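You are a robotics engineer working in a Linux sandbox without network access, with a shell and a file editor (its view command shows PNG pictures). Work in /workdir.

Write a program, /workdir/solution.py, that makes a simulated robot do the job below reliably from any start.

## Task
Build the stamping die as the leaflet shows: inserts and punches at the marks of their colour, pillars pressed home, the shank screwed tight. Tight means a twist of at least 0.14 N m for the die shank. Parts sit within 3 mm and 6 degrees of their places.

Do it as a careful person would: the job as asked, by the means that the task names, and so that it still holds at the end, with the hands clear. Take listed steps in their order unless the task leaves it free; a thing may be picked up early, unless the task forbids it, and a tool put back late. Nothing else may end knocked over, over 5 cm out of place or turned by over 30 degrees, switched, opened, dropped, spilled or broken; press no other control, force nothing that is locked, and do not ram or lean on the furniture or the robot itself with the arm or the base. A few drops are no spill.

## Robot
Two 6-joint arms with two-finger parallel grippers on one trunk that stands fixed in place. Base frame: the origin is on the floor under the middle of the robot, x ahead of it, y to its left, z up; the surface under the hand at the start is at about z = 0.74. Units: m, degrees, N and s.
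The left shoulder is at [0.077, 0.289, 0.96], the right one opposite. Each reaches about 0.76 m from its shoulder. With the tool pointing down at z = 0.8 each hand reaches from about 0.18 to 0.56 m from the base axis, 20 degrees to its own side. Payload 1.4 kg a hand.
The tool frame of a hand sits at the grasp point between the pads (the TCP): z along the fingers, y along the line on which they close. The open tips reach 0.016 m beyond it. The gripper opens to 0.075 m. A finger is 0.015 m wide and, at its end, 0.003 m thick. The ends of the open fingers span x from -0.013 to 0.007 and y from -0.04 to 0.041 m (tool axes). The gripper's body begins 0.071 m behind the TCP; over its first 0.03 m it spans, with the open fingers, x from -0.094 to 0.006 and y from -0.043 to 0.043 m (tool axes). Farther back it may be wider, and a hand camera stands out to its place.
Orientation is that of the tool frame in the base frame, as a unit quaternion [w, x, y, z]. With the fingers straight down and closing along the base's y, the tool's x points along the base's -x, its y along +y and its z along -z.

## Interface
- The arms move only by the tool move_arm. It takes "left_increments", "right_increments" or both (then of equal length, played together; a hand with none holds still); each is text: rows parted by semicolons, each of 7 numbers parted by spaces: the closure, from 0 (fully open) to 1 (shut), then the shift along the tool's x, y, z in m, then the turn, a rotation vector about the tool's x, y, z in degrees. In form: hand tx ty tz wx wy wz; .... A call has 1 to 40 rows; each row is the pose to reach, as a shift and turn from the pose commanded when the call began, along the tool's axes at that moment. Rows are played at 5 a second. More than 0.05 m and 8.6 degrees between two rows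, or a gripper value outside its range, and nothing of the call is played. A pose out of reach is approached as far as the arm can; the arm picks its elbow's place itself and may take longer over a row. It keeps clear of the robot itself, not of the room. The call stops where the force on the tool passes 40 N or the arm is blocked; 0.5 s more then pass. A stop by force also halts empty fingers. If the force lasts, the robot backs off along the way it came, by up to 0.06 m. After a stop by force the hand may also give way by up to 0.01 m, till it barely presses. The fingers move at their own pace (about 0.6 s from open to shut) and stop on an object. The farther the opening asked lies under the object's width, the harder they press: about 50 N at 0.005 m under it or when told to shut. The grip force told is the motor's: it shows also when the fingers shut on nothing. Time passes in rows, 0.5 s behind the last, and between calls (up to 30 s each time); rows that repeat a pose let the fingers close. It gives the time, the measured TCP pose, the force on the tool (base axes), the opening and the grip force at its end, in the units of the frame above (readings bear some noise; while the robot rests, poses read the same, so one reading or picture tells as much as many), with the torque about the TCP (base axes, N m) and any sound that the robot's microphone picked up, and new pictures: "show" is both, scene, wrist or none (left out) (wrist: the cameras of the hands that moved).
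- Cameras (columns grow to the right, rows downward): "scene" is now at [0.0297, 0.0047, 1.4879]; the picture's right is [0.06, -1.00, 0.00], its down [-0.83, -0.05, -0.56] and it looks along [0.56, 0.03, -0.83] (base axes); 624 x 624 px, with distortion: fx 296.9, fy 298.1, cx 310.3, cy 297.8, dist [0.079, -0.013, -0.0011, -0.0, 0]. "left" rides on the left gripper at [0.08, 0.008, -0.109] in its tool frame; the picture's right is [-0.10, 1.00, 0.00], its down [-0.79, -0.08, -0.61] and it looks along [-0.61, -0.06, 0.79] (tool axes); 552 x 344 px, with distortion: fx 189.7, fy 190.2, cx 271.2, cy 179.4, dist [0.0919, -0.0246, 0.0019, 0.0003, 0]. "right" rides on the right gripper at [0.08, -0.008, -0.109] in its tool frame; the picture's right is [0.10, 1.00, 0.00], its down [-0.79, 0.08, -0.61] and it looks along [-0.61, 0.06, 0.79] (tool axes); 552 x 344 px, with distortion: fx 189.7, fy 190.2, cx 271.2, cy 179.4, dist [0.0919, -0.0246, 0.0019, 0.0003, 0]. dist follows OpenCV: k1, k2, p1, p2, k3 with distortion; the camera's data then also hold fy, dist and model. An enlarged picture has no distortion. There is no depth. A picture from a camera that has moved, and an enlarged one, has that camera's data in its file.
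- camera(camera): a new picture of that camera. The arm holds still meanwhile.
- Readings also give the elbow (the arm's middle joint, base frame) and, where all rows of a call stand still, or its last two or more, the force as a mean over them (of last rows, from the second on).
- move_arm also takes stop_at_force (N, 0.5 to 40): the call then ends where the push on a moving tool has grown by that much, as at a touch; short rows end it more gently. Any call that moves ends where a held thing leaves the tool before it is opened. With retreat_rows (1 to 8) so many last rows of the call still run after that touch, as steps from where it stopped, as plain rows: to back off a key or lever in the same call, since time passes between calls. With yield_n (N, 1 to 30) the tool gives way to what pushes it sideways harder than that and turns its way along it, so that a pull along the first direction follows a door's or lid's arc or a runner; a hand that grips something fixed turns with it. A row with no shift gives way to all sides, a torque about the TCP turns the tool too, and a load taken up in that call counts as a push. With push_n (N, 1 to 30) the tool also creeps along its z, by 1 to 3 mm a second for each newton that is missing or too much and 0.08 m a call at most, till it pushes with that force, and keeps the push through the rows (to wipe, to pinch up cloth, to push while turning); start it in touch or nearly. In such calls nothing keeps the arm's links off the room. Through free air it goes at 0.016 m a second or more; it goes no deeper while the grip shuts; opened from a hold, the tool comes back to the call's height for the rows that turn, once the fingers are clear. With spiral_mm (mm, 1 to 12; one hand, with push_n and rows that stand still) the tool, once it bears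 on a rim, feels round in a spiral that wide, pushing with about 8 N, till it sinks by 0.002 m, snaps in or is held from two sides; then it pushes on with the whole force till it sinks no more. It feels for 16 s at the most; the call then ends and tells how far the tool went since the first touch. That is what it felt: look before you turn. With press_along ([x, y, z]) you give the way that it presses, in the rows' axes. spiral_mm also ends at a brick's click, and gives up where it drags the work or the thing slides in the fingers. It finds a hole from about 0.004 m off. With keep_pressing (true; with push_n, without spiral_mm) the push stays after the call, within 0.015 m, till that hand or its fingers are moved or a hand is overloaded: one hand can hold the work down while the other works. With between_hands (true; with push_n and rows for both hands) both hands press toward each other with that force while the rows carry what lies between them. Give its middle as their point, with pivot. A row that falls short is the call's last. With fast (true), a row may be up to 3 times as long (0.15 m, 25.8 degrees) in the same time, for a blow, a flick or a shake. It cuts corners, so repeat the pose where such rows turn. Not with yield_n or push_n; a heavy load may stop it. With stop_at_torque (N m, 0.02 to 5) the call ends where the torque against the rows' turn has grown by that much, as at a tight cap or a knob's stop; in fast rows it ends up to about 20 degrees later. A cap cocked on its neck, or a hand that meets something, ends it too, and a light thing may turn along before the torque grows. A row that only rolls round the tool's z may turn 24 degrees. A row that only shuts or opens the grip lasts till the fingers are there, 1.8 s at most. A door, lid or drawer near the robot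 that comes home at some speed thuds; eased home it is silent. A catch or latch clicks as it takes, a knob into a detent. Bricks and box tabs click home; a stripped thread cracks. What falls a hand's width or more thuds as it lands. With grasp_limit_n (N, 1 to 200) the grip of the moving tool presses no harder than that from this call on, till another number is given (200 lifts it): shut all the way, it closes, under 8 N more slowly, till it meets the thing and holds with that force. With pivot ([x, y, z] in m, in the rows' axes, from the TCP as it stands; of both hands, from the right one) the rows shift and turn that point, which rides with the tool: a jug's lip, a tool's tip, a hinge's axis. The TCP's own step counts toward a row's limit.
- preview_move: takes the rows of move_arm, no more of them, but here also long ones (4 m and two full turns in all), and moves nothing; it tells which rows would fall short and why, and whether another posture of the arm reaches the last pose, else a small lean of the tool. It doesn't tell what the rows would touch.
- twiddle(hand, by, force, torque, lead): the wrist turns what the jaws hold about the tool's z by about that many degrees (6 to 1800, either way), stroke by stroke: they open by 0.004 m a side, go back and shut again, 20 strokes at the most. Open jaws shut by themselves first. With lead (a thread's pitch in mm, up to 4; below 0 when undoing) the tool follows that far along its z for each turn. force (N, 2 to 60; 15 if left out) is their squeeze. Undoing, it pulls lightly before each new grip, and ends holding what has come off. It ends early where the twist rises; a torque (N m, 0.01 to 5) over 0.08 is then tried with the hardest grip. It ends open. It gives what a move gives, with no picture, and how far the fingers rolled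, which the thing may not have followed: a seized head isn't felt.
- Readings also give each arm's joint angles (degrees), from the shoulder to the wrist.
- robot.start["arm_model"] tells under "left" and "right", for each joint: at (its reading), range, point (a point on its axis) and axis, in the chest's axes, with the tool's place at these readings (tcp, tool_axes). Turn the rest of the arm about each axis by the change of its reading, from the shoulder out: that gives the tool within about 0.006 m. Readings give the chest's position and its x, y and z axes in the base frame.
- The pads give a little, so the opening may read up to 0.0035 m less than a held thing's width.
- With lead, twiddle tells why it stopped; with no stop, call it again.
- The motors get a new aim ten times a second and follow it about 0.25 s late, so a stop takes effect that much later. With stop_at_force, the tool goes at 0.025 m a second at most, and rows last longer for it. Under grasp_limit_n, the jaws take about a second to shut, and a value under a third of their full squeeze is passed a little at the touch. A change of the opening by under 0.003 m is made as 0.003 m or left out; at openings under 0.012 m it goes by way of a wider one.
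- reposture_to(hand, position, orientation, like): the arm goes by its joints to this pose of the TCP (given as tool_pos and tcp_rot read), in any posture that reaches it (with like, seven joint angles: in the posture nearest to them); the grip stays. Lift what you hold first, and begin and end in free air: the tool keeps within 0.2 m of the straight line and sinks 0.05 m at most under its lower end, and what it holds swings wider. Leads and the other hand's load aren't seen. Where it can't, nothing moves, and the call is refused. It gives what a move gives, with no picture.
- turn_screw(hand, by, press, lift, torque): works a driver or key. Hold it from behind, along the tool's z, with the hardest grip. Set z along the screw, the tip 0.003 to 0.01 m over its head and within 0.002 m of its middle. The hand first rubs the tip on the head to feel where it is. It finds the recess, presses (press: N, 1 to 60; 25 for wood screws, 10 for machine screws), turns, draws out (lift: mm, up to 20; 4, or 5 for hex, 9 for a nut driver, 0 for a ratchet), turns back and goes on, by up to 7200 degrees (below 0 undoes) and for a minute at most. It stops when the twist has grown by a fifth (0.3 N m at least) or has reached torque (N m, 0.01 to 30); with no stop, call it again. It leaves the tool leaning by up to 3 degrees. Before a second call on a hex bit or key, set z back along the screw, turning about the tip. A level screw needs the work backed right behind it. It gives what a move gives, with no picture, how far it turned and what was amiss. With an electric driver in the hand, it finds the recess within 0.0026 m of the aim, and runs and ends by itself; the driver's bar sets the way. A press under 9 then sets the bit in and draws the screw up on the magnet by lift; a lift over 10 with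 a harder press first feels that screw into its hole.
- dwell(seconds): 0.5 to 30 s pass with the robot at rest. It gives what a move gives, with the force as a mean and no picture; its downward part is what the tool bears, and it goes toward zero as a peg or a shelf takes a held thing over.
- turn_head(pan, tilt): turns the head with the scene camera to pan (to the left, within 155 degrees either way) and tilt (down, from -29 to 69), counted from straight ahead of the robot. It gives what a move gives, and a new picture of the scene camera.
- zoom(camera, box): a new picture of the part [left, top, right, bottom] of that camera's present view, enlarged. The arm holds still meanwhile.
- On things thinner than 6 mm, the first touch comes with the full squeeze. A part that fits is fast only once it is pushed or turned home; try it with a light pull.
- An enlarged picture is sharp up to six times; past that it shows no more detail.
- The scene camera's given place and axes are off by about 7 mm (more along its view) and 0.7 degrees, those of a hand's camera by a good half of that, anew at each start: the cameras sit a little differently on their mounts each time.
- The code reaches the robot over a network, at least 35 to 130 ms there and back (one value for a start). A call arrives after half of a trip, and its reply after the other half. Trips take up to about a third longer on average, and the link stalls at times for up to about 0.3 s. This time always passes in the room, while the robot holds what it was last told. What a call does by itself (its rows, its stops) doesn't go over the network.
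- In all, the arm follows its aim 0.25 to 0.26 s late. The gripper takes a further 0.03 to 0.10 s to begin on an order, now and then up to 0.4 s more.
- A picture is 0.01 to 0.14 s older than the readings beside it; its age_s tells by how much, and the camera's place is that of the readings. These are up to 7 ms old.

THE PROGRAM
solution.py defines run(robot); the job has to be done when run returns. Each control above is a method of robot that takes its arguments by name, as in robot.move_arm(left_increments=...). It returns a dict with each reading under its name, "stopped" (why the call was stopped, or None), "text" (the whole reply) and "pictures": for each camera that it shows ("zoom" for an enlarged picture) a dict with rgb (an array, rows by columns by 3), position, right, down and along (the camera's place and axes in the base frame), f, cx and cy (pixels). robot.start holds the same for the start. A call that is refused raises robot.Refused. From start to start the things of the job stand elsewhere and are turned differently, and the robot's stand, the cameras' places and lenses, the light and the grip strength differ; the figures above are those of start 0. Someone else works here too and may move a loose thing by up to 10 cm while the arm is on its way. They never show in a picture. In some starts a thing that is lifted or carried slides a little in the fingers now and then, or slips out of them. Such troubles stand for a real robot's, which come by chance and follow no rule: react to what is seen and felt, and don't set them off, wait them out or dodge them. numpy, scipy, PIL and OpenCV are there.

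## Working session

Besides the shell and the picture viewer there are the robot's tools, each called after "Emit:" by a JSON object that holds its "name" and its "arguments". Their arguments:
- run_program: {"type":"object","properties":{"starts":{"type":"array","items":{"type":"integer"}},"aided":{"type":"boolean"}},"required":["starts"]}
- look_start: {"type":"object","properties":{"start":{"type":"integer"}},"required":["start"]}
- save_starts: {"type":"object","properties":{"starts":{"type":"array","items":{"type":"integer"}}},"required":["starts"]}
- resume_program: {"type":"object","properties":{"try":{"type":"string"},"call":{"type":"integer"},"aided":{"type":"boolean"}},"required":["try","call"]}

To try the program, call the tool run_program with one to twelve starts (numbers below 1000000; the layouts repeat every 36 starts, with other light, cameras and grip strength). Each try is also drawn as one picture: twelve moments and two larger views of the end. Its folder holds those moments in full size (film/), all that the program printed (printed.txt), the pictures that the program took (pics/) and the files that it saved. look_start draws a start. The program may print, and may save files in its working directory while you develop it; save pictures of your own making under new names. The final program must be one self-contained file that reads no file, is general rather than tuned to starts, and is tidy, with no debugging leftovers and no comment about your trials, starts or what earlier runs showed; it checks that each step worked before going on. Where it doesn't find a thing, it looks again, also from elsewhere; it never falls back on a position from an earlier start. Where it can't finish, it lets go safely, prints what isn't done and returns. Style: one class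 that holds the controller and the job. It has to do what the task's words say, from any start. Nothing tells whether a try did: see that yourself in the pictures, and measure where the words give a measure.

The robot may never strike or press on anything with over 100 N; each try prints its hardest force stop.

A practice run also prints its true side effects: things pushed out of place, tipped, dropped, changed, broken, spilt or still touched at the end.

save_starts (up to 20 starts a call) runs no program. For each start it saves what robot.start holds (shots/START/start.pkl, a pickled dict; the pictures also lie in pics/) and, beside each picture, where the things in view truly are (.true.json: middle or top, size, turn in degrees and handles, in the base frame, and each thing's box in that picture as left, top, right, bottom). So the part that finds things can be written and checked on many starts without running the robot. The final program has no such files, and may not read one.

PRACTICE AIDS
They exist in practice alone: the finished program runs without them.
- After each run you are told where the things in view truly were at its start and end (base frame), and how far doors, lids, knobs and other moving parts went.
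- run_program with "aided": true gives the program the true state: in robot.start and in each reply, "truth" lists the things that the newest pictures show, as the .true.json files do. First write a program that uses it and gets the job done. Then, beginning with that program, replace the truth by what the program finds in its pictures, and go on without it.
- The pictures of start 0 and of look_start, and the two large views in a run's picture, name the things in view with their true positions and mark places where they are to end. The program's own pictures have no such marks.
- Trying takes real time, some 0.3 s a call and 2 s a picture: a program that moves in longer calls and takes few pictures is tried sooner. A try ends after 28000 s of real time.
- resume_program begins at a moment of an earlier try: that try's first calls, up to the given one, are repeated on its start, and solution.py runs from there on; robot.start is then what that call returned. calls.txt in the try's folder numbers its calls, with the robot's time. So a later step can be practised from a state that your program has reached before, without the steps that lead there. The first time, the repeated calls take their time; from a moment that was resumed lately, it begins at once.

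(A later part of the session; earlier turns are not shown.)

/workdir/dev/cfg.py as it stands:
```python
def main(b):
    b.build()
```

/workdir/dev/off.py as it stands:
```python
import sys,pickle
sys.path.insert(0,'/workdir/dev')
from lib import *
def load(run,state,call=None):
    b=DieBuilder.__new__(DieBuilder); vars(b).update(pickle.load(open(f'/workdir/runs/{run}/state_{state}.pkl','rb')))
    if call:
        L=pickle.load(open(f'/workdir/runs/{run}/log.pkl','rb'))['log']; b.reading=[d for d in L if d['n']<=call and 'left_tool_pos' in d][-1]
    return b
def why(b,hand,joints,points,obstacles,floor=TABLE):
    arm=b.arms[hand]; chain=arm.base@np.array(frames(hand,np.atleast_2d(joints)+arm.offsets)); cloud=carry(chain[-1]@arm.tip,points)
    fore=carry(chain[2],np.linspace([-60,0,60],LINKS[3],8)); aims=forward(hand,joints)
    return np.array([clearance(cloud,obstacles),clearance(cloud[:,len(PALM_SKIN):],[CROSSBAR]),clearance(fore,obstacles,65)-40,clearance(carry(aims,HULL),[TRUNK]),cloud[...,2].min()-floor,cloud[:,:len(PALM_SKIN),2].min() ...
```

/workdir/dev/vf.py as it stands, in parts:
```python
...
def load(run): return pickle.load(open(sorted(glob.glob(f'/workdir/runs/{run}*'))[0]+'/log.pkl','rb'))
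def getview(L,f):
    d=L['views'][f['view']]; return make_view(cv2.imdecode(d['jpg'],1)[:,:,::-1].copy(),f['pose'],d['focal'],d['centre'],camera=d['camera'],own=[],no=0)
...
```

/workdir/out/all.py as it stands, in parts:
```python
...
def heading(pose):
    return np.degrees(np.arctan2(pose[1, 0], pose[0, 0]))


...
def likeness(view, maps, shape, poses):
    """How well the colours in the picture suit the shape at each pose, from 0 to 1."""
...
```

```bash
cd /workdir; cat src/g_job.py src/h_run.py
```

```text
    # ---- fitting parts to the die

    def assembly(self):
        return [self.shoe] + [part for part in self.parts if part.state == "fitted"]

    def place_die(self, pose):
        for part in self.assembly():
            part.pose = levelled(pose) @ part.seat

    def see_die(self, view, others, leave_out=None):
        """The shoe's pose as the view shows it, from a match of the shoe and all that is on it."""
        bodies = [body(part) for part in self.assembly() if part is not leave_out]
        fit = align(view, bodies, others + view.own, self.shoe.pose @ at(z=40), DIE_SPREAD)
        if fit.support < 0.35:
            raise Trouble("the die is not seen where it was")
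        seen = fit.move @ self.shoe.pose
        self.place_die(seen)
        return seen

    def look_at_die(self, hand, part_body):
        return self.look(hand, np.vstack([corners_of([part_body]), carry(self.shoe.pose, outline(170, 80, 0, 24))]), 4)

    def sight_seat(self, hand, seat, jarred):
        """Holds the part over its seat, a plate beside it, and looks at both; gives the tool's pose at the seat."""
        arm = self.arms[hand]
        shape, how = SHAPES[arm.held.kind], HANDLING[arm.held.kind]
        sides = np.array([-72, 72] if arm.held.kind in PLATES else [0])
        poses = at(z=how.rise) @ self.shoe.pose @ seat @ at(y=sides) @ inv(arm.grip)
        self.travel(hand, poses[strain(self.joints_for(hand, poses)).argmin()])
        view = self.look_at_die(hand, (shape, self.tool(hand) @ arm.grip))
        self.see_grip(hand, view, jarred)
        return self.see_die(view, [(shape, self.tool(hand, view.source) @ arm.grip)]) @ seat @ inv(arm.grip)

    def enter(self, hand, goal, height):
        """Takes the held part past a rim that it meets at that height above its goal.

        While the part lands on the rim, it hops to places round about. Gives the goal that led in, or None.
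        """
        arm = self.arms[hand]
        depth, point = min(height, 11), arm.grip[:3, 3]
        ahead = unit(goal[:3, 0] * [1, 1, 0])
        for count, (along, across) in enumerate(HOPS):
            aim = at(*(along * ahead + across * np.cross(UP, ahead))) @ goal
            inner = aim @ self.raised(hand, height - depth)
            if count:
                above = inner @ self.raised(hand, self.miss(hand, inner, point)[2] + 3)
                self.glide(hand, above, 5, free=False)
                self.settle(hand, above, 0.9, point)
            self.glide(hand, inner, 4, free=False)
            miss = self.miss(hand, inner, point)
            if miss[2] < (depth + HANDLING[arm.held.kind].proud - 0.5) / 2 and norm(miss[:2]) < 5:
                return aim
        return None

    def raised(self, hand, height):
        """The move of the tool that raises the held part along its own axis."""
        grip = self.arms[hand].grip
        return grip @ at(z=height) @ inv(grip)

    def lower(self, hand, goal, short):
        """Takes the held part down past all rims to its seat, or so far short of it; tells if it got there."""
        arm = self.arms[hand]
        how, point = HANDLING[arm.held.kind], arm.grip[:3, 3]
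        if norm(self.miss(hand, goal)[:2]) > 20:
            self.glide(hand, goal @ self.raised(hand, how.rise))
        for gap in (8, 3):
            above = goal @ self.raised(hand, how.rims[0] - how.seat + gap)
            self.glide(hand, above, 9)
        self.settle(hand, above, 0.9, point)
        for rim in [rim for rim in how.rims if rim > how.seat + short]:
            if rim != how.rims[0]:
                self.glide(hand, goal @ self.raised(hand, rim - how.seat + 2), 7, free=False)
            goal = self.enter(hand, goal, rim - how.seat)
            if goal is None:
                return False
        self.glide(hand, goal @ self.raised(hand, short), 7, free=False)
        return True

    def press(self, hand, goal):
        """Pushes the held part onto its seat, a pillar harder and harder until it snaps in; tells if it is there."""
        arm = self.arms[hand]
        how, point = HANDLING[arm.held.kind], arm.grip[:3, 3]
        self.lean(hand, -how.push * UP)
        if arm.held.kind != "pillar":
            return self.miss(hand, goal, point)[2] < how.proud + 1.5
        for push in PRESS:
            if "snap" not in self.heard and norm(self.miss(hand, goal, point)[:2]) < 7:
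                self.lean(hand, -push * UP)
        return "snap" in self.heard

    def mount(self, hand, seat, short=0):
        """Carries the held part to its seat and lets it go there."""
        part = self.arms[hand].held
        how, part.seat = HANDLING[part.kind], seat
        for tries in range(4 if part.name in RACKED else 3):
            goal = self.sight_seat(hand, seat, tries > 0)
            if self.lower(hand, goal, short) and (short or self.press(hand, goal)):
                break
            self.glide(hand, goal @ self.raised(hand, how.rise), force=how.weight * UP, free=False)
        else:
            raise Trouble(f"the {part.kind} does not go in")
        part.state = "fitted"
        self.release(hand, min(how.rise, 45))
        part.pose = self.shoe.pose @ seat

    def seated(self, hand, part, proud, least=0.33):
        """Whether a part is seen at its seat, or at most so far above it; else notes that it is stuck or lost."""
        self.set_opening(hand, OPEN)
        part.state = "fitted"
        view = self.look_at_die(hand, body(part))
        shoe = self.see_die(view, [body(part)], part)
        others = [(SHAPES[other.kind], shoe @ other.seat) for other in self.assembly() if other is not part] + view.own
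        shape, seat, fits = SHAPES[part.kind], shoe @ part.seat, []
        for rise, spread in [(0, (0.5, 0.5, 3, 0.4, 0.4, 0.4))] + [(rise, (1.5, 1.5, 4, 2, 4, 1)) for rise in (8, 18)]:
            pose = seat @ at(z=rise)
            fit = align(view, [(shape, pose)], others, pose, spread)
            fits.append((fit.support - (rise > 0) * 0.18, fit.move @ pose))
            if fit.support > 0.6:
                break
        support, pose = max(fits, key=lambda fit: fit[0])
        if support < least:
            part.lose(part.pose)
        elif (corners_of([(shape, pose)]) - corners_of([(shape, seat)]))[:, 2].max() > proud:
            part.state, part.pose = "stuck", self.shoe.pose @ inv(shoe) @ pose
        return part.state == "fitted"

    def seated_aslant(self, hand, part, proud, least=0.33):
        """The same, seen from one side."""
        seat = self.shoe.pose @ part.seat
        part.pose = seat if part.pose is None else part.pose
        self.visit(hand, seat[:3, 3] + HANDLING[part.kind].height * UP, (self.random.uniform(-80, 80), 10, 190))
        return self.seated(hand, part, proud, least)

    def inspect(self, hand, part, proud):
        if not self.seated(hand, part, proud) and not self.seated_aslant(hand, part, proud):
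            raise Trouble(f"the {part.name} is not at its seat")

    def seat_for(self, kind):
        """Where the next part of a kind belongs, in the shoe's frame."""
        fitted = sum(part.kind == kind for part in self.assembly())
        if kind == "guide":
            return at(0, SLOTS[fitted], HANDLING[kind].seat)
        return at(POSTS[fitted] if ORDER.count(kind) == 2 else self.stations.get(kind.split()[0], 0), 0, HANDLING[kind].seat)

    def next_part(self, name):
        """The nearest part of that name that is not fitted yet."""
        spares = [part for part in self.parts if part.name == name and part.state != "fitted"]
        if all(part.pose is None for part in spares):
            self.seek(spares)
        spares = [part for part in spares if part.pose is not None]
        if not spares:
            raise Trouble(f"no {name} is to be found")
        return min(spares, key=lambda part: norm(part.pose[:3, 3] - self.shoe.pose[:3, 3]))

    def mount_fallen(self, part, seat):
        """Takes a part of the rack from where it lies straight to its seat, with the hand leaning; gives the hand."""
        kind, rest = part.kind, SHAPES[part.kind].rest
        plan = self.take(part, target=self.shoe.pose @ seat, stances=RIGHTING)
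        arm = self.arms[plan.hand]
        part.kind, arm.grip = part.name, arm.grip @ rest
        try:
            self.mount(plan.hand, seat @ plan.turn, HANDLING[kind].short)
        finally:
            if arm.held and part.state != "fitted" and "snap" not in self.heard:
                part.kind, arm.grip = kind, arm.grip @ inv(rest)
        self.visit(plan.hand, part.pose[:3, 3] + HANDLING[part.kind].height * UP, (0, 0, 190))
        return plan.hand

    def fit_part(self, count):
        """Fits the part that has this many before it in the leaflet's order."""
        if count and not self.failures and ORDER[count].split()[-1] != ORDER[count - 1].split()[-1]:
            self.review()
        for part in self.parts:
            if part.state == "stuck":
                self.seated_aslant(self.nearest_hand(part.pose), part, HANDLING[part.kind].proud)
            if part.pose is None and part.traces and (self.failures or part.name == ORDER[count]):
                self.hunt(part)
            if part.state == "propped":
                self.put_away(self.pick_up(part))
        if len(self.assembly()) > count + 1:
            return
        if self.failures and not count:
            self.bring_shoe()
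        part, seat = self.next_part(ORDER[count]), self.seat_for(ORDER[count])
        while part.kind in FALLS and part.name not in RACKED:
            self.turn_over(part)
        if part.kind in FALLS:
            hand = self.mount_fallen(part, seat)
        else:
            plan = self.take(part, target=self.shoe.pose @ seat)
            hand = plan.hand
            self.mount(hand, seat @ plan.turn)
        self.inspect(hand, part, HANDLING[part.kind].proud)

    def fell_in(self, part, place):
        """Whether a lost part, thought to be at a place that is near its seat, is seen at that seat or stuck above it."""
        if part.seat is not None and norm(place - (self.shoe.pose @ part.seat)[:2, 3]) < 12:
            hand, part.kind = self.nearest_hand(at(*place)), part.name
            self.use(hand)
            self.seated_aslant(hand, part, HANDLING[part.kind].proud, 0.55)
        return part.pose is not None

    def hunt(self, part):
        """Looks for a lost part: at its seat, in the rack, on the bench, on or in other things."""
        if self.fell_in(part, part.traces[0]):
            return
        fit = self.find_fallen(part)
        if fit is None or self.fell_in(part, fit.pose[:2, 3]):
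            return
        if part.home is not None and norm((fit.pose - part.home)[:3, 3]) < 8:
            part.kind, part.pose, part.state = part.name, part.home, "racked"
        else:
            part.kind, part.pose, part.state = fit.kind, fit.pose, fit.state

    # ---- screwing the shank

    def stroke(self, hand, shank):
        """Joints, 2 degrees apart, for the longest clockwise turn that the hand can make round the shank."""
        yaws = np.arange(0, -720, -2)
        joints = self.joints_for(hand, shank.pose @ at(z=2, yaw=yaws) @ grips("shank", 0)[0])
        limits = np.flatnonzero(slack(joints) < 6)
        longest = np.diff(limits).argmax()
        path = joints[limits[longest] + 1:limits[longest + 1]]
        if len(path) < 30:
            raise Trouble("the shank is out of reach")
        return path

    def twist(self, hand):
        return self.reading[hand + "_torque"][2]

    def turn_shank(self, hand, shank, path, loads):
        """Grips the shank, turns it through one stroke or until it is tight, and lets go; adds to the loads felt."""
        self.follow(hand, path[1:7:2])
        idle = [self.twist(hand)]
        self.clasp(hand, shank)
        place = 5
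        while place < len(path) - 1 and not tight(loads):
            easy = max(loads[-3:]) < 0.08
            step = min(9 if easy else 1, len(path) - 1 - place)
            place += step
            self.follow(hand, path[place:place - step:-3][::-1], -3 * UP, False)
            loads.append(self.twist(hand) - np.median(idle[-5:]))
            if easy and loads[-1] < 0.08:
                idle.append(self.twist(hand))
        self.lean(hand, np.zeros(3))
        self.set_opening(hand, 44)

    def tighten(self):
        """Screws the shank down stroke by stroke until the twist has risen."""
        if self.failures:
            self.fit_part(len(ORDER) - 1)
        shank = next(part for part in self.parts if part.kind == "shank")
        hand = self.nearest_hand(shank.pose)
        self.use(hand)
        path = self.stroke(hand, shank)
        self.travel(hand, at(z=40) @ self.tool(hand, path[len(path) // 6]))
        self.inspect(hand, shank, HANDLING["shank"].proud)
        path, loads = self.stroke(hand, shank), [0.0]
        self.arms[hand].opening = 44
        self.glide(hand, self.tool(hand, path[len(path) // 6]))
        self.follow(hand, path[len(path) // 6::-3])
        for _ in range(1 + 900 // len(path)):
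            self.turn_shank(hand, shank, path, loads)
            if tight(loads):
                break
            self.follow(hand, path[::-3])
        else:
            raise Trouble("the shank does not come tight")
        self.withdraw(hand)
        self.inspect(hand, shank, 3.5)

    # ---- the whole job

    def review(self):
        """Finds the die and all loose parts anew in the scene camera's view."""
        self.use(None)
        view = self.panorama()
        fit = align(view, [body(part) for part in self.assembly()], view.own, self.shoe.pose, SCENE_SPREAD)
        if fit.support > 0.5:
            self.place_die(grounded(fit.move @ self.shoe.pose, view))
        else:
            fit = self.spot(view, self.shoe, 130, SCENE_SPREAD)
            if fit:
                self.place_die(grounded(fit.pose, view))
        self.take_stock(view)

    def free_hands(self):
        """Puts back what the hands hold and takes them out of the way."""
        for hand, arm in self.arms.items():
            if arm.lost:
                self.regain(hand)
            part = arm.held
            if part and part is not self.shoe and not self.holds(hand):
                part.lose(self.tool(hand) @ arm.grip)
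                arm.held = None
            elif part is self.shoe or part and (part.state == "fitted" or "snap" in self.heard):
                part.state = "loose" if part is self.shoe else "fitted"
                self.release(hand, 25)
            elif part:
                arm.snags += 1
                (self.put_away if arm.snags <= 3 else self.let_go)(hand)
            if arm.opening == 0:
                self.lean(hand, np.zeros(3))
                self.set_opening(hand, self.width(hand) + 2 * SLACK)
            if self.tool(hand)[2, 3] < TABLE + 200:
                self.withdraw(hand)
        self.use(None)

    def attempt(self, step, *arguments):
        """Does a step; after trouble it clears the hands, looks again and starts the step anew."""
        for self.failures in range(TRIES):
            try:
                if self.failures:
                    self.free_hands()
                    if self.mat is not None:
                        self.review()
                step(*arguments)
                return True
            except (Trouble, self.robot.Refused, ValueError) as trouble:
                print(f"Trouble: {trouble}.")
        return False

    def build(self):
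        steps = [("finding the parts", self.survey), ("placing the shoe", self.bring_shoe),
                 *[(kind, self.fit_part, count) for count, kind in enumerate(ORDER)], ("tightening the shank", self.tighten)]
        while steps and self.attempt(*steps[0][1:]):
            steps.pop(0)
        self.attempt(self.free_hands)
        print("Not done: " + ", ".join(step[0] for step in steps) if steps else "The die is built.")


def run(robot):
    DieBuilder(robot).build()
```

```bash
cd /workdir; dev/tg 051_start87 0 12 220; dev/tg 051_start88 30 75 220; ls tries/ 2>/dev/null | tail -3; cat dev/tv.py
```

```text
[7 t14 f61] !! overlook the shoe or the rack is not to be seen
[7 t14 f61] TROUBLE the shoe or the rack is not to be seen.
[11 t27 f207] !! overlook the shoe or the rack is not to be seen
[11 t27 f207] TROUBLE the shoe or the rack is not to be seen.
[40 t118 f175] overlook [] ['pillar', 'pillar', 'red punch', 'yellow punch', 'blue punch', 'grey punch', 'shank']
[40 t118 f175] read_marks 1.0 {'red': -39, 'yellow': -13, 'blue': 13, 'grey': 39}
[40 t118 f175] seek [] 0
[40 t118 f175] == STEP survey True fail 0
[40 t118 f175] shoe_way [391. 88.] [340. 10.] 1.15 []
[43 t140 f179] find_closely shoe [391.7 86.5 740.1] [0.74, 0.74, 0.74, 0.73]
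[49 t146 f179] grasp shoe w 33.1
[59 t166 f193] review [] [] [ 1.6 -2.1 -4.3 0.2 0.1 -0.1] s0.94 14
[59 t166 f193] shoe_way [345. 14.] [345. 14.] 0.34 []
[59 t166 f193] == STEP bring_shoe True fail 0
[62 t177 f198] !! find_closely the red insert is not where it was
[62 t177 f198] TROUBLE the red insert is not where it was.
[68 t187 f211] review [] [] [-0.9 -1.3 -3.7 0. -0.1 -0. ] s0.95 13
[68 t187 f211] shoe_way [345. 14.] [345. 14.] 0.34 []
[71 t197 f227] !! find_closely the red insert is not where it was
[71 t197 f227] TROUBLE the red insert is not where it was.
"""offline: redo the first overlook's locate on logged panoramas"""
from vf import *
import off, harness, lib
lib.align=harness._align
for run in sys.argv[1:]:
    L=load(run); f=L['fits'][0]; v=getview(L,f); v.own=f['others']; d=sorted(glob.glob(f'/workdir/runs/{run}*'))[0]
    st=min(int(s.split('_')[-1][:-4]) for s in glob.glob(d+'/state_*')); b=off.load(d.split('/')[-1],st)
    old={id(p):p.pose for p in b.parts}; b.parts=[p for p in b.parts if p.state!='racked']; b.clutter=None; b.failures=0
    for p in b.parts: p.pose=None
    t=time.time(); b.locate(v,b.parts)
    print(run,round(time.time()-t),'missing',[p.kind for p in b.parts if p.pose is None],'far',[(p.kind,p.pose[:2,3].round()) for p in b.parts if p.pose is not None and min(norm(q[:2,3]-p.pose[:2,3]) for q in old.values() if q is not None)>25])
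```

```bash
cd /workdir; ls runs/051_start87 runs/051_start87/pics | head -50; cat dev/vf.py; cat dev/off.py; cat dev/harness.py
```

```text
runs/051_start87:
calls.txt
film
film.png
log.pkl
pics
printed.txt
solution.py
state_51.pkl
trace.txt

runs/051_start87/pics:
000_left.json
000_left.png
000_right.json
000_right.png
000_scene.json
000_scene.png
001_scene.json
001_scene.png
007_zoom.json
007_zoom.png
008_zoom.json
008_zoom.png
009_zoom.json
009_zoom.png
010_scene.json
010_scene.png
011_zoom.json
011_zoom.png
012_zoom.json
012_zoom.png
013_zoom.json
013_zoom.png
014_scene.json
014_scene.png
015_zoom.json
015_zoom.png
016_zoom.json
016_zoom.png
017_zoom.json
017_zoom.png
018_scene.json
018_scene.png
019_zoom.json
019_zoom.png
020_zoom.json
020_zoom.png
021_zoom.json
021_zoom.png
"""vf.py RUN [fit numbers]: list or draw logged fits"""
from harness import *
def load(run): return pickle.load(open(sorted(glob.glob(f'/workdir/runs/{run}*'))[0]+'/log.pkl','rb'))
def getview(L,f):
    d=L['views'][f['view']]; return make_view(cv2.imdecode(d['jpg'],1)[:,:,::-1].copy(),f['pose'],d['focal'],d['centre'],camera=d['camera'],own=[],no=0)
def name(sh):
    for k,s in SHAPES.items():
        if len(s.solids)==len(sh.solids) and len(s.edges)==len(sh.edges) and all(a.corners.shape==b.corners.shape and np.allclose(a.corners,b.corners) for a,b in zip(s.solids,sh.solids)) and len(s.spots)==len(sh.spots) and all(np.array_equal(a,b) for a,b in zip(s.spots,sh.spots)): return k
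    return '?'
if __name__=='__main__':
    L=load(sys.argv[1]); a=sys.argv[2:]
    if a and a[0]=='l':
        for i,f in list(enumerate(L['fits']))[int(a[1]):int(a[2])]:
            v=L['views'][f['view']]; print(i,'call',v['call'],v['camera'],f['by'],name(f['bodies'][0][0]),len(f['bodies']),round(f['support'],2),vector_of(inv(f['pivot'])@f['move']@f['pivot']))
    else:
        ims=[]; k=2 if len(a)<=4 else 1
        for t in a:
            f=L['fits'][int(t.rstrip('r'))]; v=getview(L,f); B=[(s,f['move']@p) for s,p in f['bodies']]
            im=cv2.resize(v.rgb,None,fx=k,fy=k,interpolation=cv2.INTER_CUBIC) if t.endswith('r') else draw(v,B,f['others'],k=k)
            if v.camera=='scene': im=crop(im,v,B,k,60)
            ims.append(label(im,f"{t} {f['support']:.2f}"))
        sheet(ims,2 if k==2 else 3,scale=.75 if k==2 else 1)
import sys,pickle
sys.path.insert(0,'/workdir/dev')
from lib import *
def load(run,state,call=None):
    b=DieBuilder.__new__(DieBuilder); vars(b).update(pickle.load(open(f'/workdir/runs/{run}/state_{state}.pkl','rb')))
    if call:
        L=pickle.load(open(f'/workdir/runs/{run}/log.pkl','rb'))['log']; b.reading=[d for d in L if d['n']<=call and 'left_tool_pos' in d][-1]
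    return b
def why(b,hand,joints,points,obstacles,floor=TABLE):
    arm=b.arms[hand]; chain=arm.base@np.array(frames(hand,np.atleast_2d(joints)+arm.offsets)); cloud=carry(chain[-1]@arm.tip,points)
    fore=carry(chain[2],np.linspace([-60,0,60],LINKS[3],8)); aims=forward(hand,joints)
    return np.array([clearance(cloud,obstacles),clearance(cloud[:,len(PALM_SKIN):],[CROSSBAR]),clearance(fore,obstacles,65)-40,clearance(carry(aims,HULL),[TRUNK]),cloud[...,2].min()-floor,cloud[:,:len(PALM_SKIN),2].min()-TABLE]).round(1)
"""dev wrapper: logs replies and fits, pickles the state at checkpoints, resumes from one."""
import sys,os,pickle,time,traceback,importlib
sys.path.insert(0,'/workdir/dev')
import lib
from lib import *
class Spy:
    def __init__(s,robot,n=0): s._r=robot; s.start=robot.start; s.Refused=robot.Refused; s.n=n; s.log=[]
    def __getattr__(s,name):
        f=getattr(s._r,name)
        def call(**k):
            s.n+=1; r=f(**k)
            d={a:b for a,b in r.items() if a not in('pictures','truth')}; d.update(n=s.n,call=name,args=k,aims={h:a.aim.copy() for h,a in G.b.arms.items()})
            s.log.append(d)
            if r.get('truth'):
                for t in (r['truth']['things'] if isinstance(r['truth'],dict) else r['truth']): G.truth.setdefault(t['name'],[]); G.truth[t['name']]=[u for u in G.truth[t['name']] if u['n']==s.n]+[dict(t,n=s.n)]
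            X=[l for l in r['text'].split('\n') if not l.startswith(('left_','right_','time','chest','head','left joints','right joints'))]
            if X and name not in('zoom','turn_head'): tr('TEXT',name,' | '.join(X)[:400])
            return r
        return call
class G: fits=[]; views=[]; b=None; truth={}
_align=lib.align
def align(view,bodies,others,pivot,spread):
    r=_align(view,bodies,others,pivot,spread)
    if not hasattr(view,'no'):
        view.no=len(G.views); G.views.append(dict(jpg=cv2.imencode('.jpg',view.rgb[:,:,::-1],[1,97])[1],focal=view.focal,centre=view.centre,camera=view.camera,source=view.source,call=G.b.robot.n))
    G.fits.append(dict(view=view.no,pose=view.pose.copy(),bodies=bodies,others=others,pivot=pivot,spread=spread,move=r.move,support=r.support,by=sys._getframe(1).f_code.co_name))
    return r
lib.align=align
def say(*a):
    print(f'[{G.b.robot.n} t{G.b.reading["time_s"]:.0f} f{len(G.fits)}]',*[np.round(x,2) if isinstance(x,(float,np.floating)) else x for x in a],flush=True)
lib.say=say; lib.G=G
def checkpoint(b=None):
    b=G.b; pickle.dump({k:v for k,v in vars(b).items() if k!='robot'},open(f'state_{b.robot.n}.pkl','wb'))
lib.checkpoint=checkpoint
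def truth(*names):
    sh=G.truth['die shoe'][-1]; S=at(*np.array(sh['centre'][:2])*1000,740,yaw=sh['yaw'])
    for k,T in G.truth.items():
        for t in T:
            if any(n in k for n in names): say('TRUE',k,'n',t['n'],carry(inv(S),[np.array(t['centre'])*1000])[0].round(1),'size',np.array(t['size'])*1000,'z',np.array(t['foot_top_z'])*1000-740,'yaw',t['yaw']-sh['yaw'],'tilt',t['tilt'],{a:b for a,b in t.items() if a not in('name','centre','size','yaw','tilt','foot_top_z','box','n')})
lib.truth=truth
TR=None
def tr(*a):
    TR.write(f'[{G.b.robot.n} t{G.b.reading["time_s"]:.0f} f{len(G.fits)}] '+' '.join(str(np.round(x,2) if isinstance(x,(float,np.floating)) else x) for x in a)+'\n'); TR.flush()
def traced(name,fmt):
    if not hasattr(DieBuilder,name): return
    f=getattr(DieBuilder,name)
    def g(self,*a,**k):
        n=len(G.fits)
        try: r=f(self,*a,**k)
        except Trouble as e:
            if not hasattr(e,'told'): e.told=1; tr('!!',name,e)
            raise
        try:
            o=fmt(self,r,G.fits[n:],*a,**k)
            if o is not None: tr(name,*o)
        except Exception as e: tr(name,'fmt',repr(e))
        return r
    setattr(DieBuilder,name,g)
def fs(F): return [f"{vector_of(inv(f['pivot'])@f['move']@f['pivot']).round(1)} s{f['support']:.2f}" for f in F]
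exec(open('/workdir/dev/trace.py').read())
def run(robot):
    global TR
    TR=open('trace.txt','w')
    cfg={}; exec(open('/workdir/dev/cfg.py').read(),vars(lib),cfg); t0=time.time()
    state=cfg.get('STATE')
    spy=Spy(robot,int(state.split('_')[-1][:-4]) if state else 0)
    if state:
        b=DieBuilder.__new__(DieBuilder); vars(b).update(pickle.load(open('/workdir/runs/'+state,'rb'))); b.robot=spy
    if state:
        for p in b.parts:
            if not hasattr(p,'name'): p.name=p.kind; p.last=None; p.home=p.pose if p.state=='racked' else None
        for a in b.arms.values():
            if not hasattr(a,'span'): a.span=a.held and HANDLING[a.held.kind].width
    else: b=DieBuilder(spy)
    G.b=b
    try: cfg['main'](b)
    except BaseException: traceback.print_exc(file=sys.stdout)
    finally:
        checkpoint(); pickle.dump(dict(log=spy.log,fits=G.fits,views=G.views),open('log.pkl','wb')); say('real',round(time.time()-t0),'cpu',round(time.process_time()))
```

```bash
cd /workdir/dev; python3 vf.py 051_start87 l 0 61 | cut -c1-150 | head -40; python3 - <<'E'
from vf import *
L=load('051_start87'); f=L['fits'][0]; v=getview(L,f); cv2.imwrite('/workdir/out/m.png',v.rgb[:,:,::-1]); print(v.rgb.shape)
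E
```

```text
0 call 7 scene match leaflet 1 0.6 [-0.92  0.12  0.75 -0.04 -0.04 -0.09]
1 call 7 scene match leaflet 1 0.87 [ 0.46  2.01  2.51  0.01 -0.05  0.07]
2 call 7 scene match leaflet 1 0.63 [-0.55  0.38 -0.87 -0.03 -0.03  0.08]
3 call 7 scene match leaflet 1 0.88 [ 0.94  0.44  2.63 -0.04 -0.02  0.36]
4 call 7 scene match rack 1 0.34 [-2.92  2.1   7.55  0.02  0.04  2.53]
5 call 7 scene match rack 1 0.38 [-0.71 -0.39 -0.6   0.07 -0.    0.21]
6 call 7 scene match rack 1 0.35 [-1.63  2.4   5.47  0.03  0.01  3.48]
7 call 7 scene match rack 1 0.39 [-0.59  0.99 -1.18  0.04 -0.01  0.28]
8 call 7 scene match shoe 1 0.71 [-5.81 -4.59  6.74  0.69 -1.41 -0.84]
9 call 7 scene match shoe 1 0.87 [ 9.32  4.43  7.55 -1.05  1.32 -0.52]
10 call 7 scene match shoe 1 0.7 [-7.52 -3.83  5.32  0.63 -1.56 -0.11]
11 call 7 scene match shoe 1 0.88 [ 7.17  4.96  8.81 -1.    1.2  -0.76]
12 call 7 scene match shoe 1 0.7 [-7.73 -4.    5.1   0.65 -1.56 -0.64]
13 call 7 scene match shoe 1 0.86 [ 9.06  4.21  7.67 -1.08  1.31  0.01]
14 call 7 scene match stripper 1 0.88 [-5.71  5.02  9.21 -1.06 -1.03  0.3 ]
15 call 7 scene match stripper 1 0.89 [-3.35  6.45  9.25 -1.08 -1.04 -0.43]
16 call 7 scene match stripper 1 0.89 [-3.48  6.5   9.22 -1.1  -1.02 -0.05]
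17 call 7 scene match top plate 1 0.81 [-5.18  4.91  5.94 -0.84 -1.53  1.43]
18 call 7 scene match top plate 1 0.81 [-5.29  4.87  5.95 -0.9  -1.51  1.47]
19 call 7 scene match top plate 1 0.81 [-4.72  5.44  5.43 -0.84 -1.58  0.92]
20 call 7 scene match top plate 1 0.8 [-5.44  4.96  5.51 -0.87 -1.55  0.43]
21 call 7 scene match holder 1 0.72 [-3.69  3.72  8.5  -0.69 -1.    1.21]
22 call 7 scene match holder 1 0.71 [-4.48  3.9   7.33 -0.68 -1.13  0.78]
23 call 7 scene match holder 1 0.72 [-4.7   3.45  7.89 -0.67 -1.1   0.83]
24 call 7 scene match holder 1 0.72 [-3.27  4.04  8.35 -0.68 -1.03  0.69]
25 call 7 scene match guide 1 0.78 [ 0.15 -0.2   2.45  0.41 -0.63 -1.73]
26 call 7 scene match guide 1 0.78 [-0.24  0.39  2.    0.37 -0.61 -1.44]
27 call 7 scene match guide 1 0.78 [-0.17  0.38  2.27  0.39 -0.65  0.7 ]
28 call 7 scene match guide 1 0.78 [-0.89  0.88  1.1   0.37 -0.69 -0.99]
29 call 7 scene match guide 1 0.7 [-0.68  0.82  4.49  0.2  -0.74  0.58]
30 call 7 scene match guide 1 0.71 [-2.    0.52  3.24  0.24 -0.84  0.35]
31 call 7 scene match guide 1 0.7 [-1.98  0.52  3.27  0.19 -0.85  0.44]
32 call 7 scene match guide 1 0.7 [-0.7   0.8   4.52  0.26 -0.74  0.28]
33 call 7 scene match spring 1 0.93 [-1.09  1.68  3.78  0.2  -0.1   0.08]
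34 call 7 scene match spring 1 0.94 [-1.03  0.27  1.4   0.16  0.07  0.26]
35 call 7 scene match spring 1 0.93 [-1.09  1.68  3.78  0.2  -0.1   0.08]
36 call 7 scene match bush 1 0.84 [-0.23  0.19 -0.13 -0.2  -0.05 -0.28]
37 call 7 scene match bush 1 0.76 [-0.48  0.64 -0.41 -0.1  -0.02 -0.21]
38 call 7 scene match bush 1 0.84 [-0.57  0.73 -0.69 -0.09 -0.11  0.22]
39 call 7 scene match bush 1 0.75 [-0.8  -0.41 -0.89 -0.07 -0.03 -0.13]
(562, 1756, 3)
```

View /workdir/out/m.png

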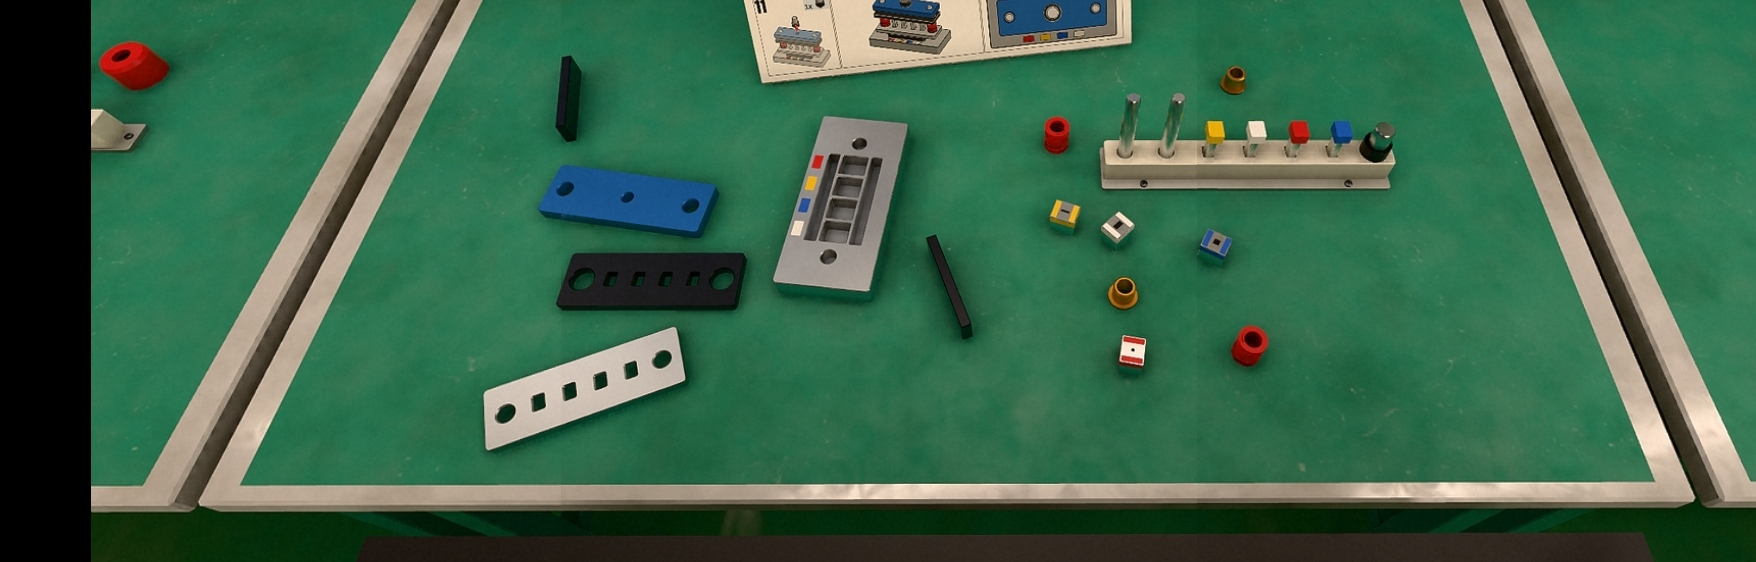

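```bash
cd /workdir/dev; python3 vf.py 051_start87 4 5 6 7; python3 - <<'E'
from vf import *
L=load('051_start87'); f=L['fits'][0]; v=getview(L,f)
for i in range(4,8):
    f=L['fits'][i]; p=f['move']@f['bodies'][0][1]; print(p[:3,3].round(),heading(p).round(), likeness(v,v.colours,SHAPES['rack'],p))
hsv=cv2.cvtColor(v.smooth,cv2.COLOR_RGB2HSV)
for x,y in [(1250,168),(1150,168),(1300,168),(1250,183),(1240,152),(1190,150),(860,130),(560,390),(950,40),(1000,490),(1256,130),(1000,400)]:
    print((x,y),v.smooth[y,x].round(),hsv[y,x].round(2),v.colours[:,y,x].round(1))
E
```

```text
[221. 514. 748.] -90.0 0.6148500746738125
[224.  16. 739.] -90.0 0.6714395394004203
[221. 516. 745.] -90.0 0.6186847987411661
[224.   7. 739.] -90.0 0.663017017822546
(1250, 168) [125. 117.  89.] [ 47.47   0.29 124.59] [0.  0.  0.  0.  0.5 0.  0.  1. ]
(1150, 168) [125. 115.  89.] [ 43.06   0.28 124.8 ] [0.  0.  0.  0.  0.5 0.  0.  1. ]
(1300, 168) [130. 120.  93.] [ 44.75   0.28 129.62] [0.  0.  0.  0.  0.5 0.  0.  1. ]
(1250, 183) [133. 120. 102.] [ 34.4    0.23 132.75] [0.  0.  0.  0.  0.9 0.  0.  1. ]
(1240, 152) [156. 139. 113.] [ 36.08   0.28 156.29] [0.  0.  0.  0.  0.6 0.  0.  1. ]
(1190, 150) [178. 159. 130.] [ 36.25   0.27 178.12] [0.  0.  0.  0.  0.6 0.  0.  1. ]
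(860, 130) [138. 131. 125.] [ 27.69   0.09 137.78] [0. 0. 0. 0. 1. 0. 0. 1.]
(560, 390) [215. 203. 192.] [ 29.66   0.11 215.35] [0. 0. 0. 0. 1. 0. 0. 1.]
(950, 40) [218. 199. 173.] [ 34.5    0.21 218.12] [0. 0. 0. 0. 1. 0. 0. 1.]
(1000, 490) [194. 174. 156.] [ 27.61   0.19 194.27] [0. 0. 0. 0. 1. 0. 0. 1.]
(1256, 130) [244. 220. 195.] [ 30.92   0.2  244.01] [0. 0. 0. 0. 1. 0. 0. 1.]
(1000, 400) [ 47. 111.  77.] [148.15   0.58 110.81] [1. 0. 0. 0. 0. 0. 0. 0.]
```

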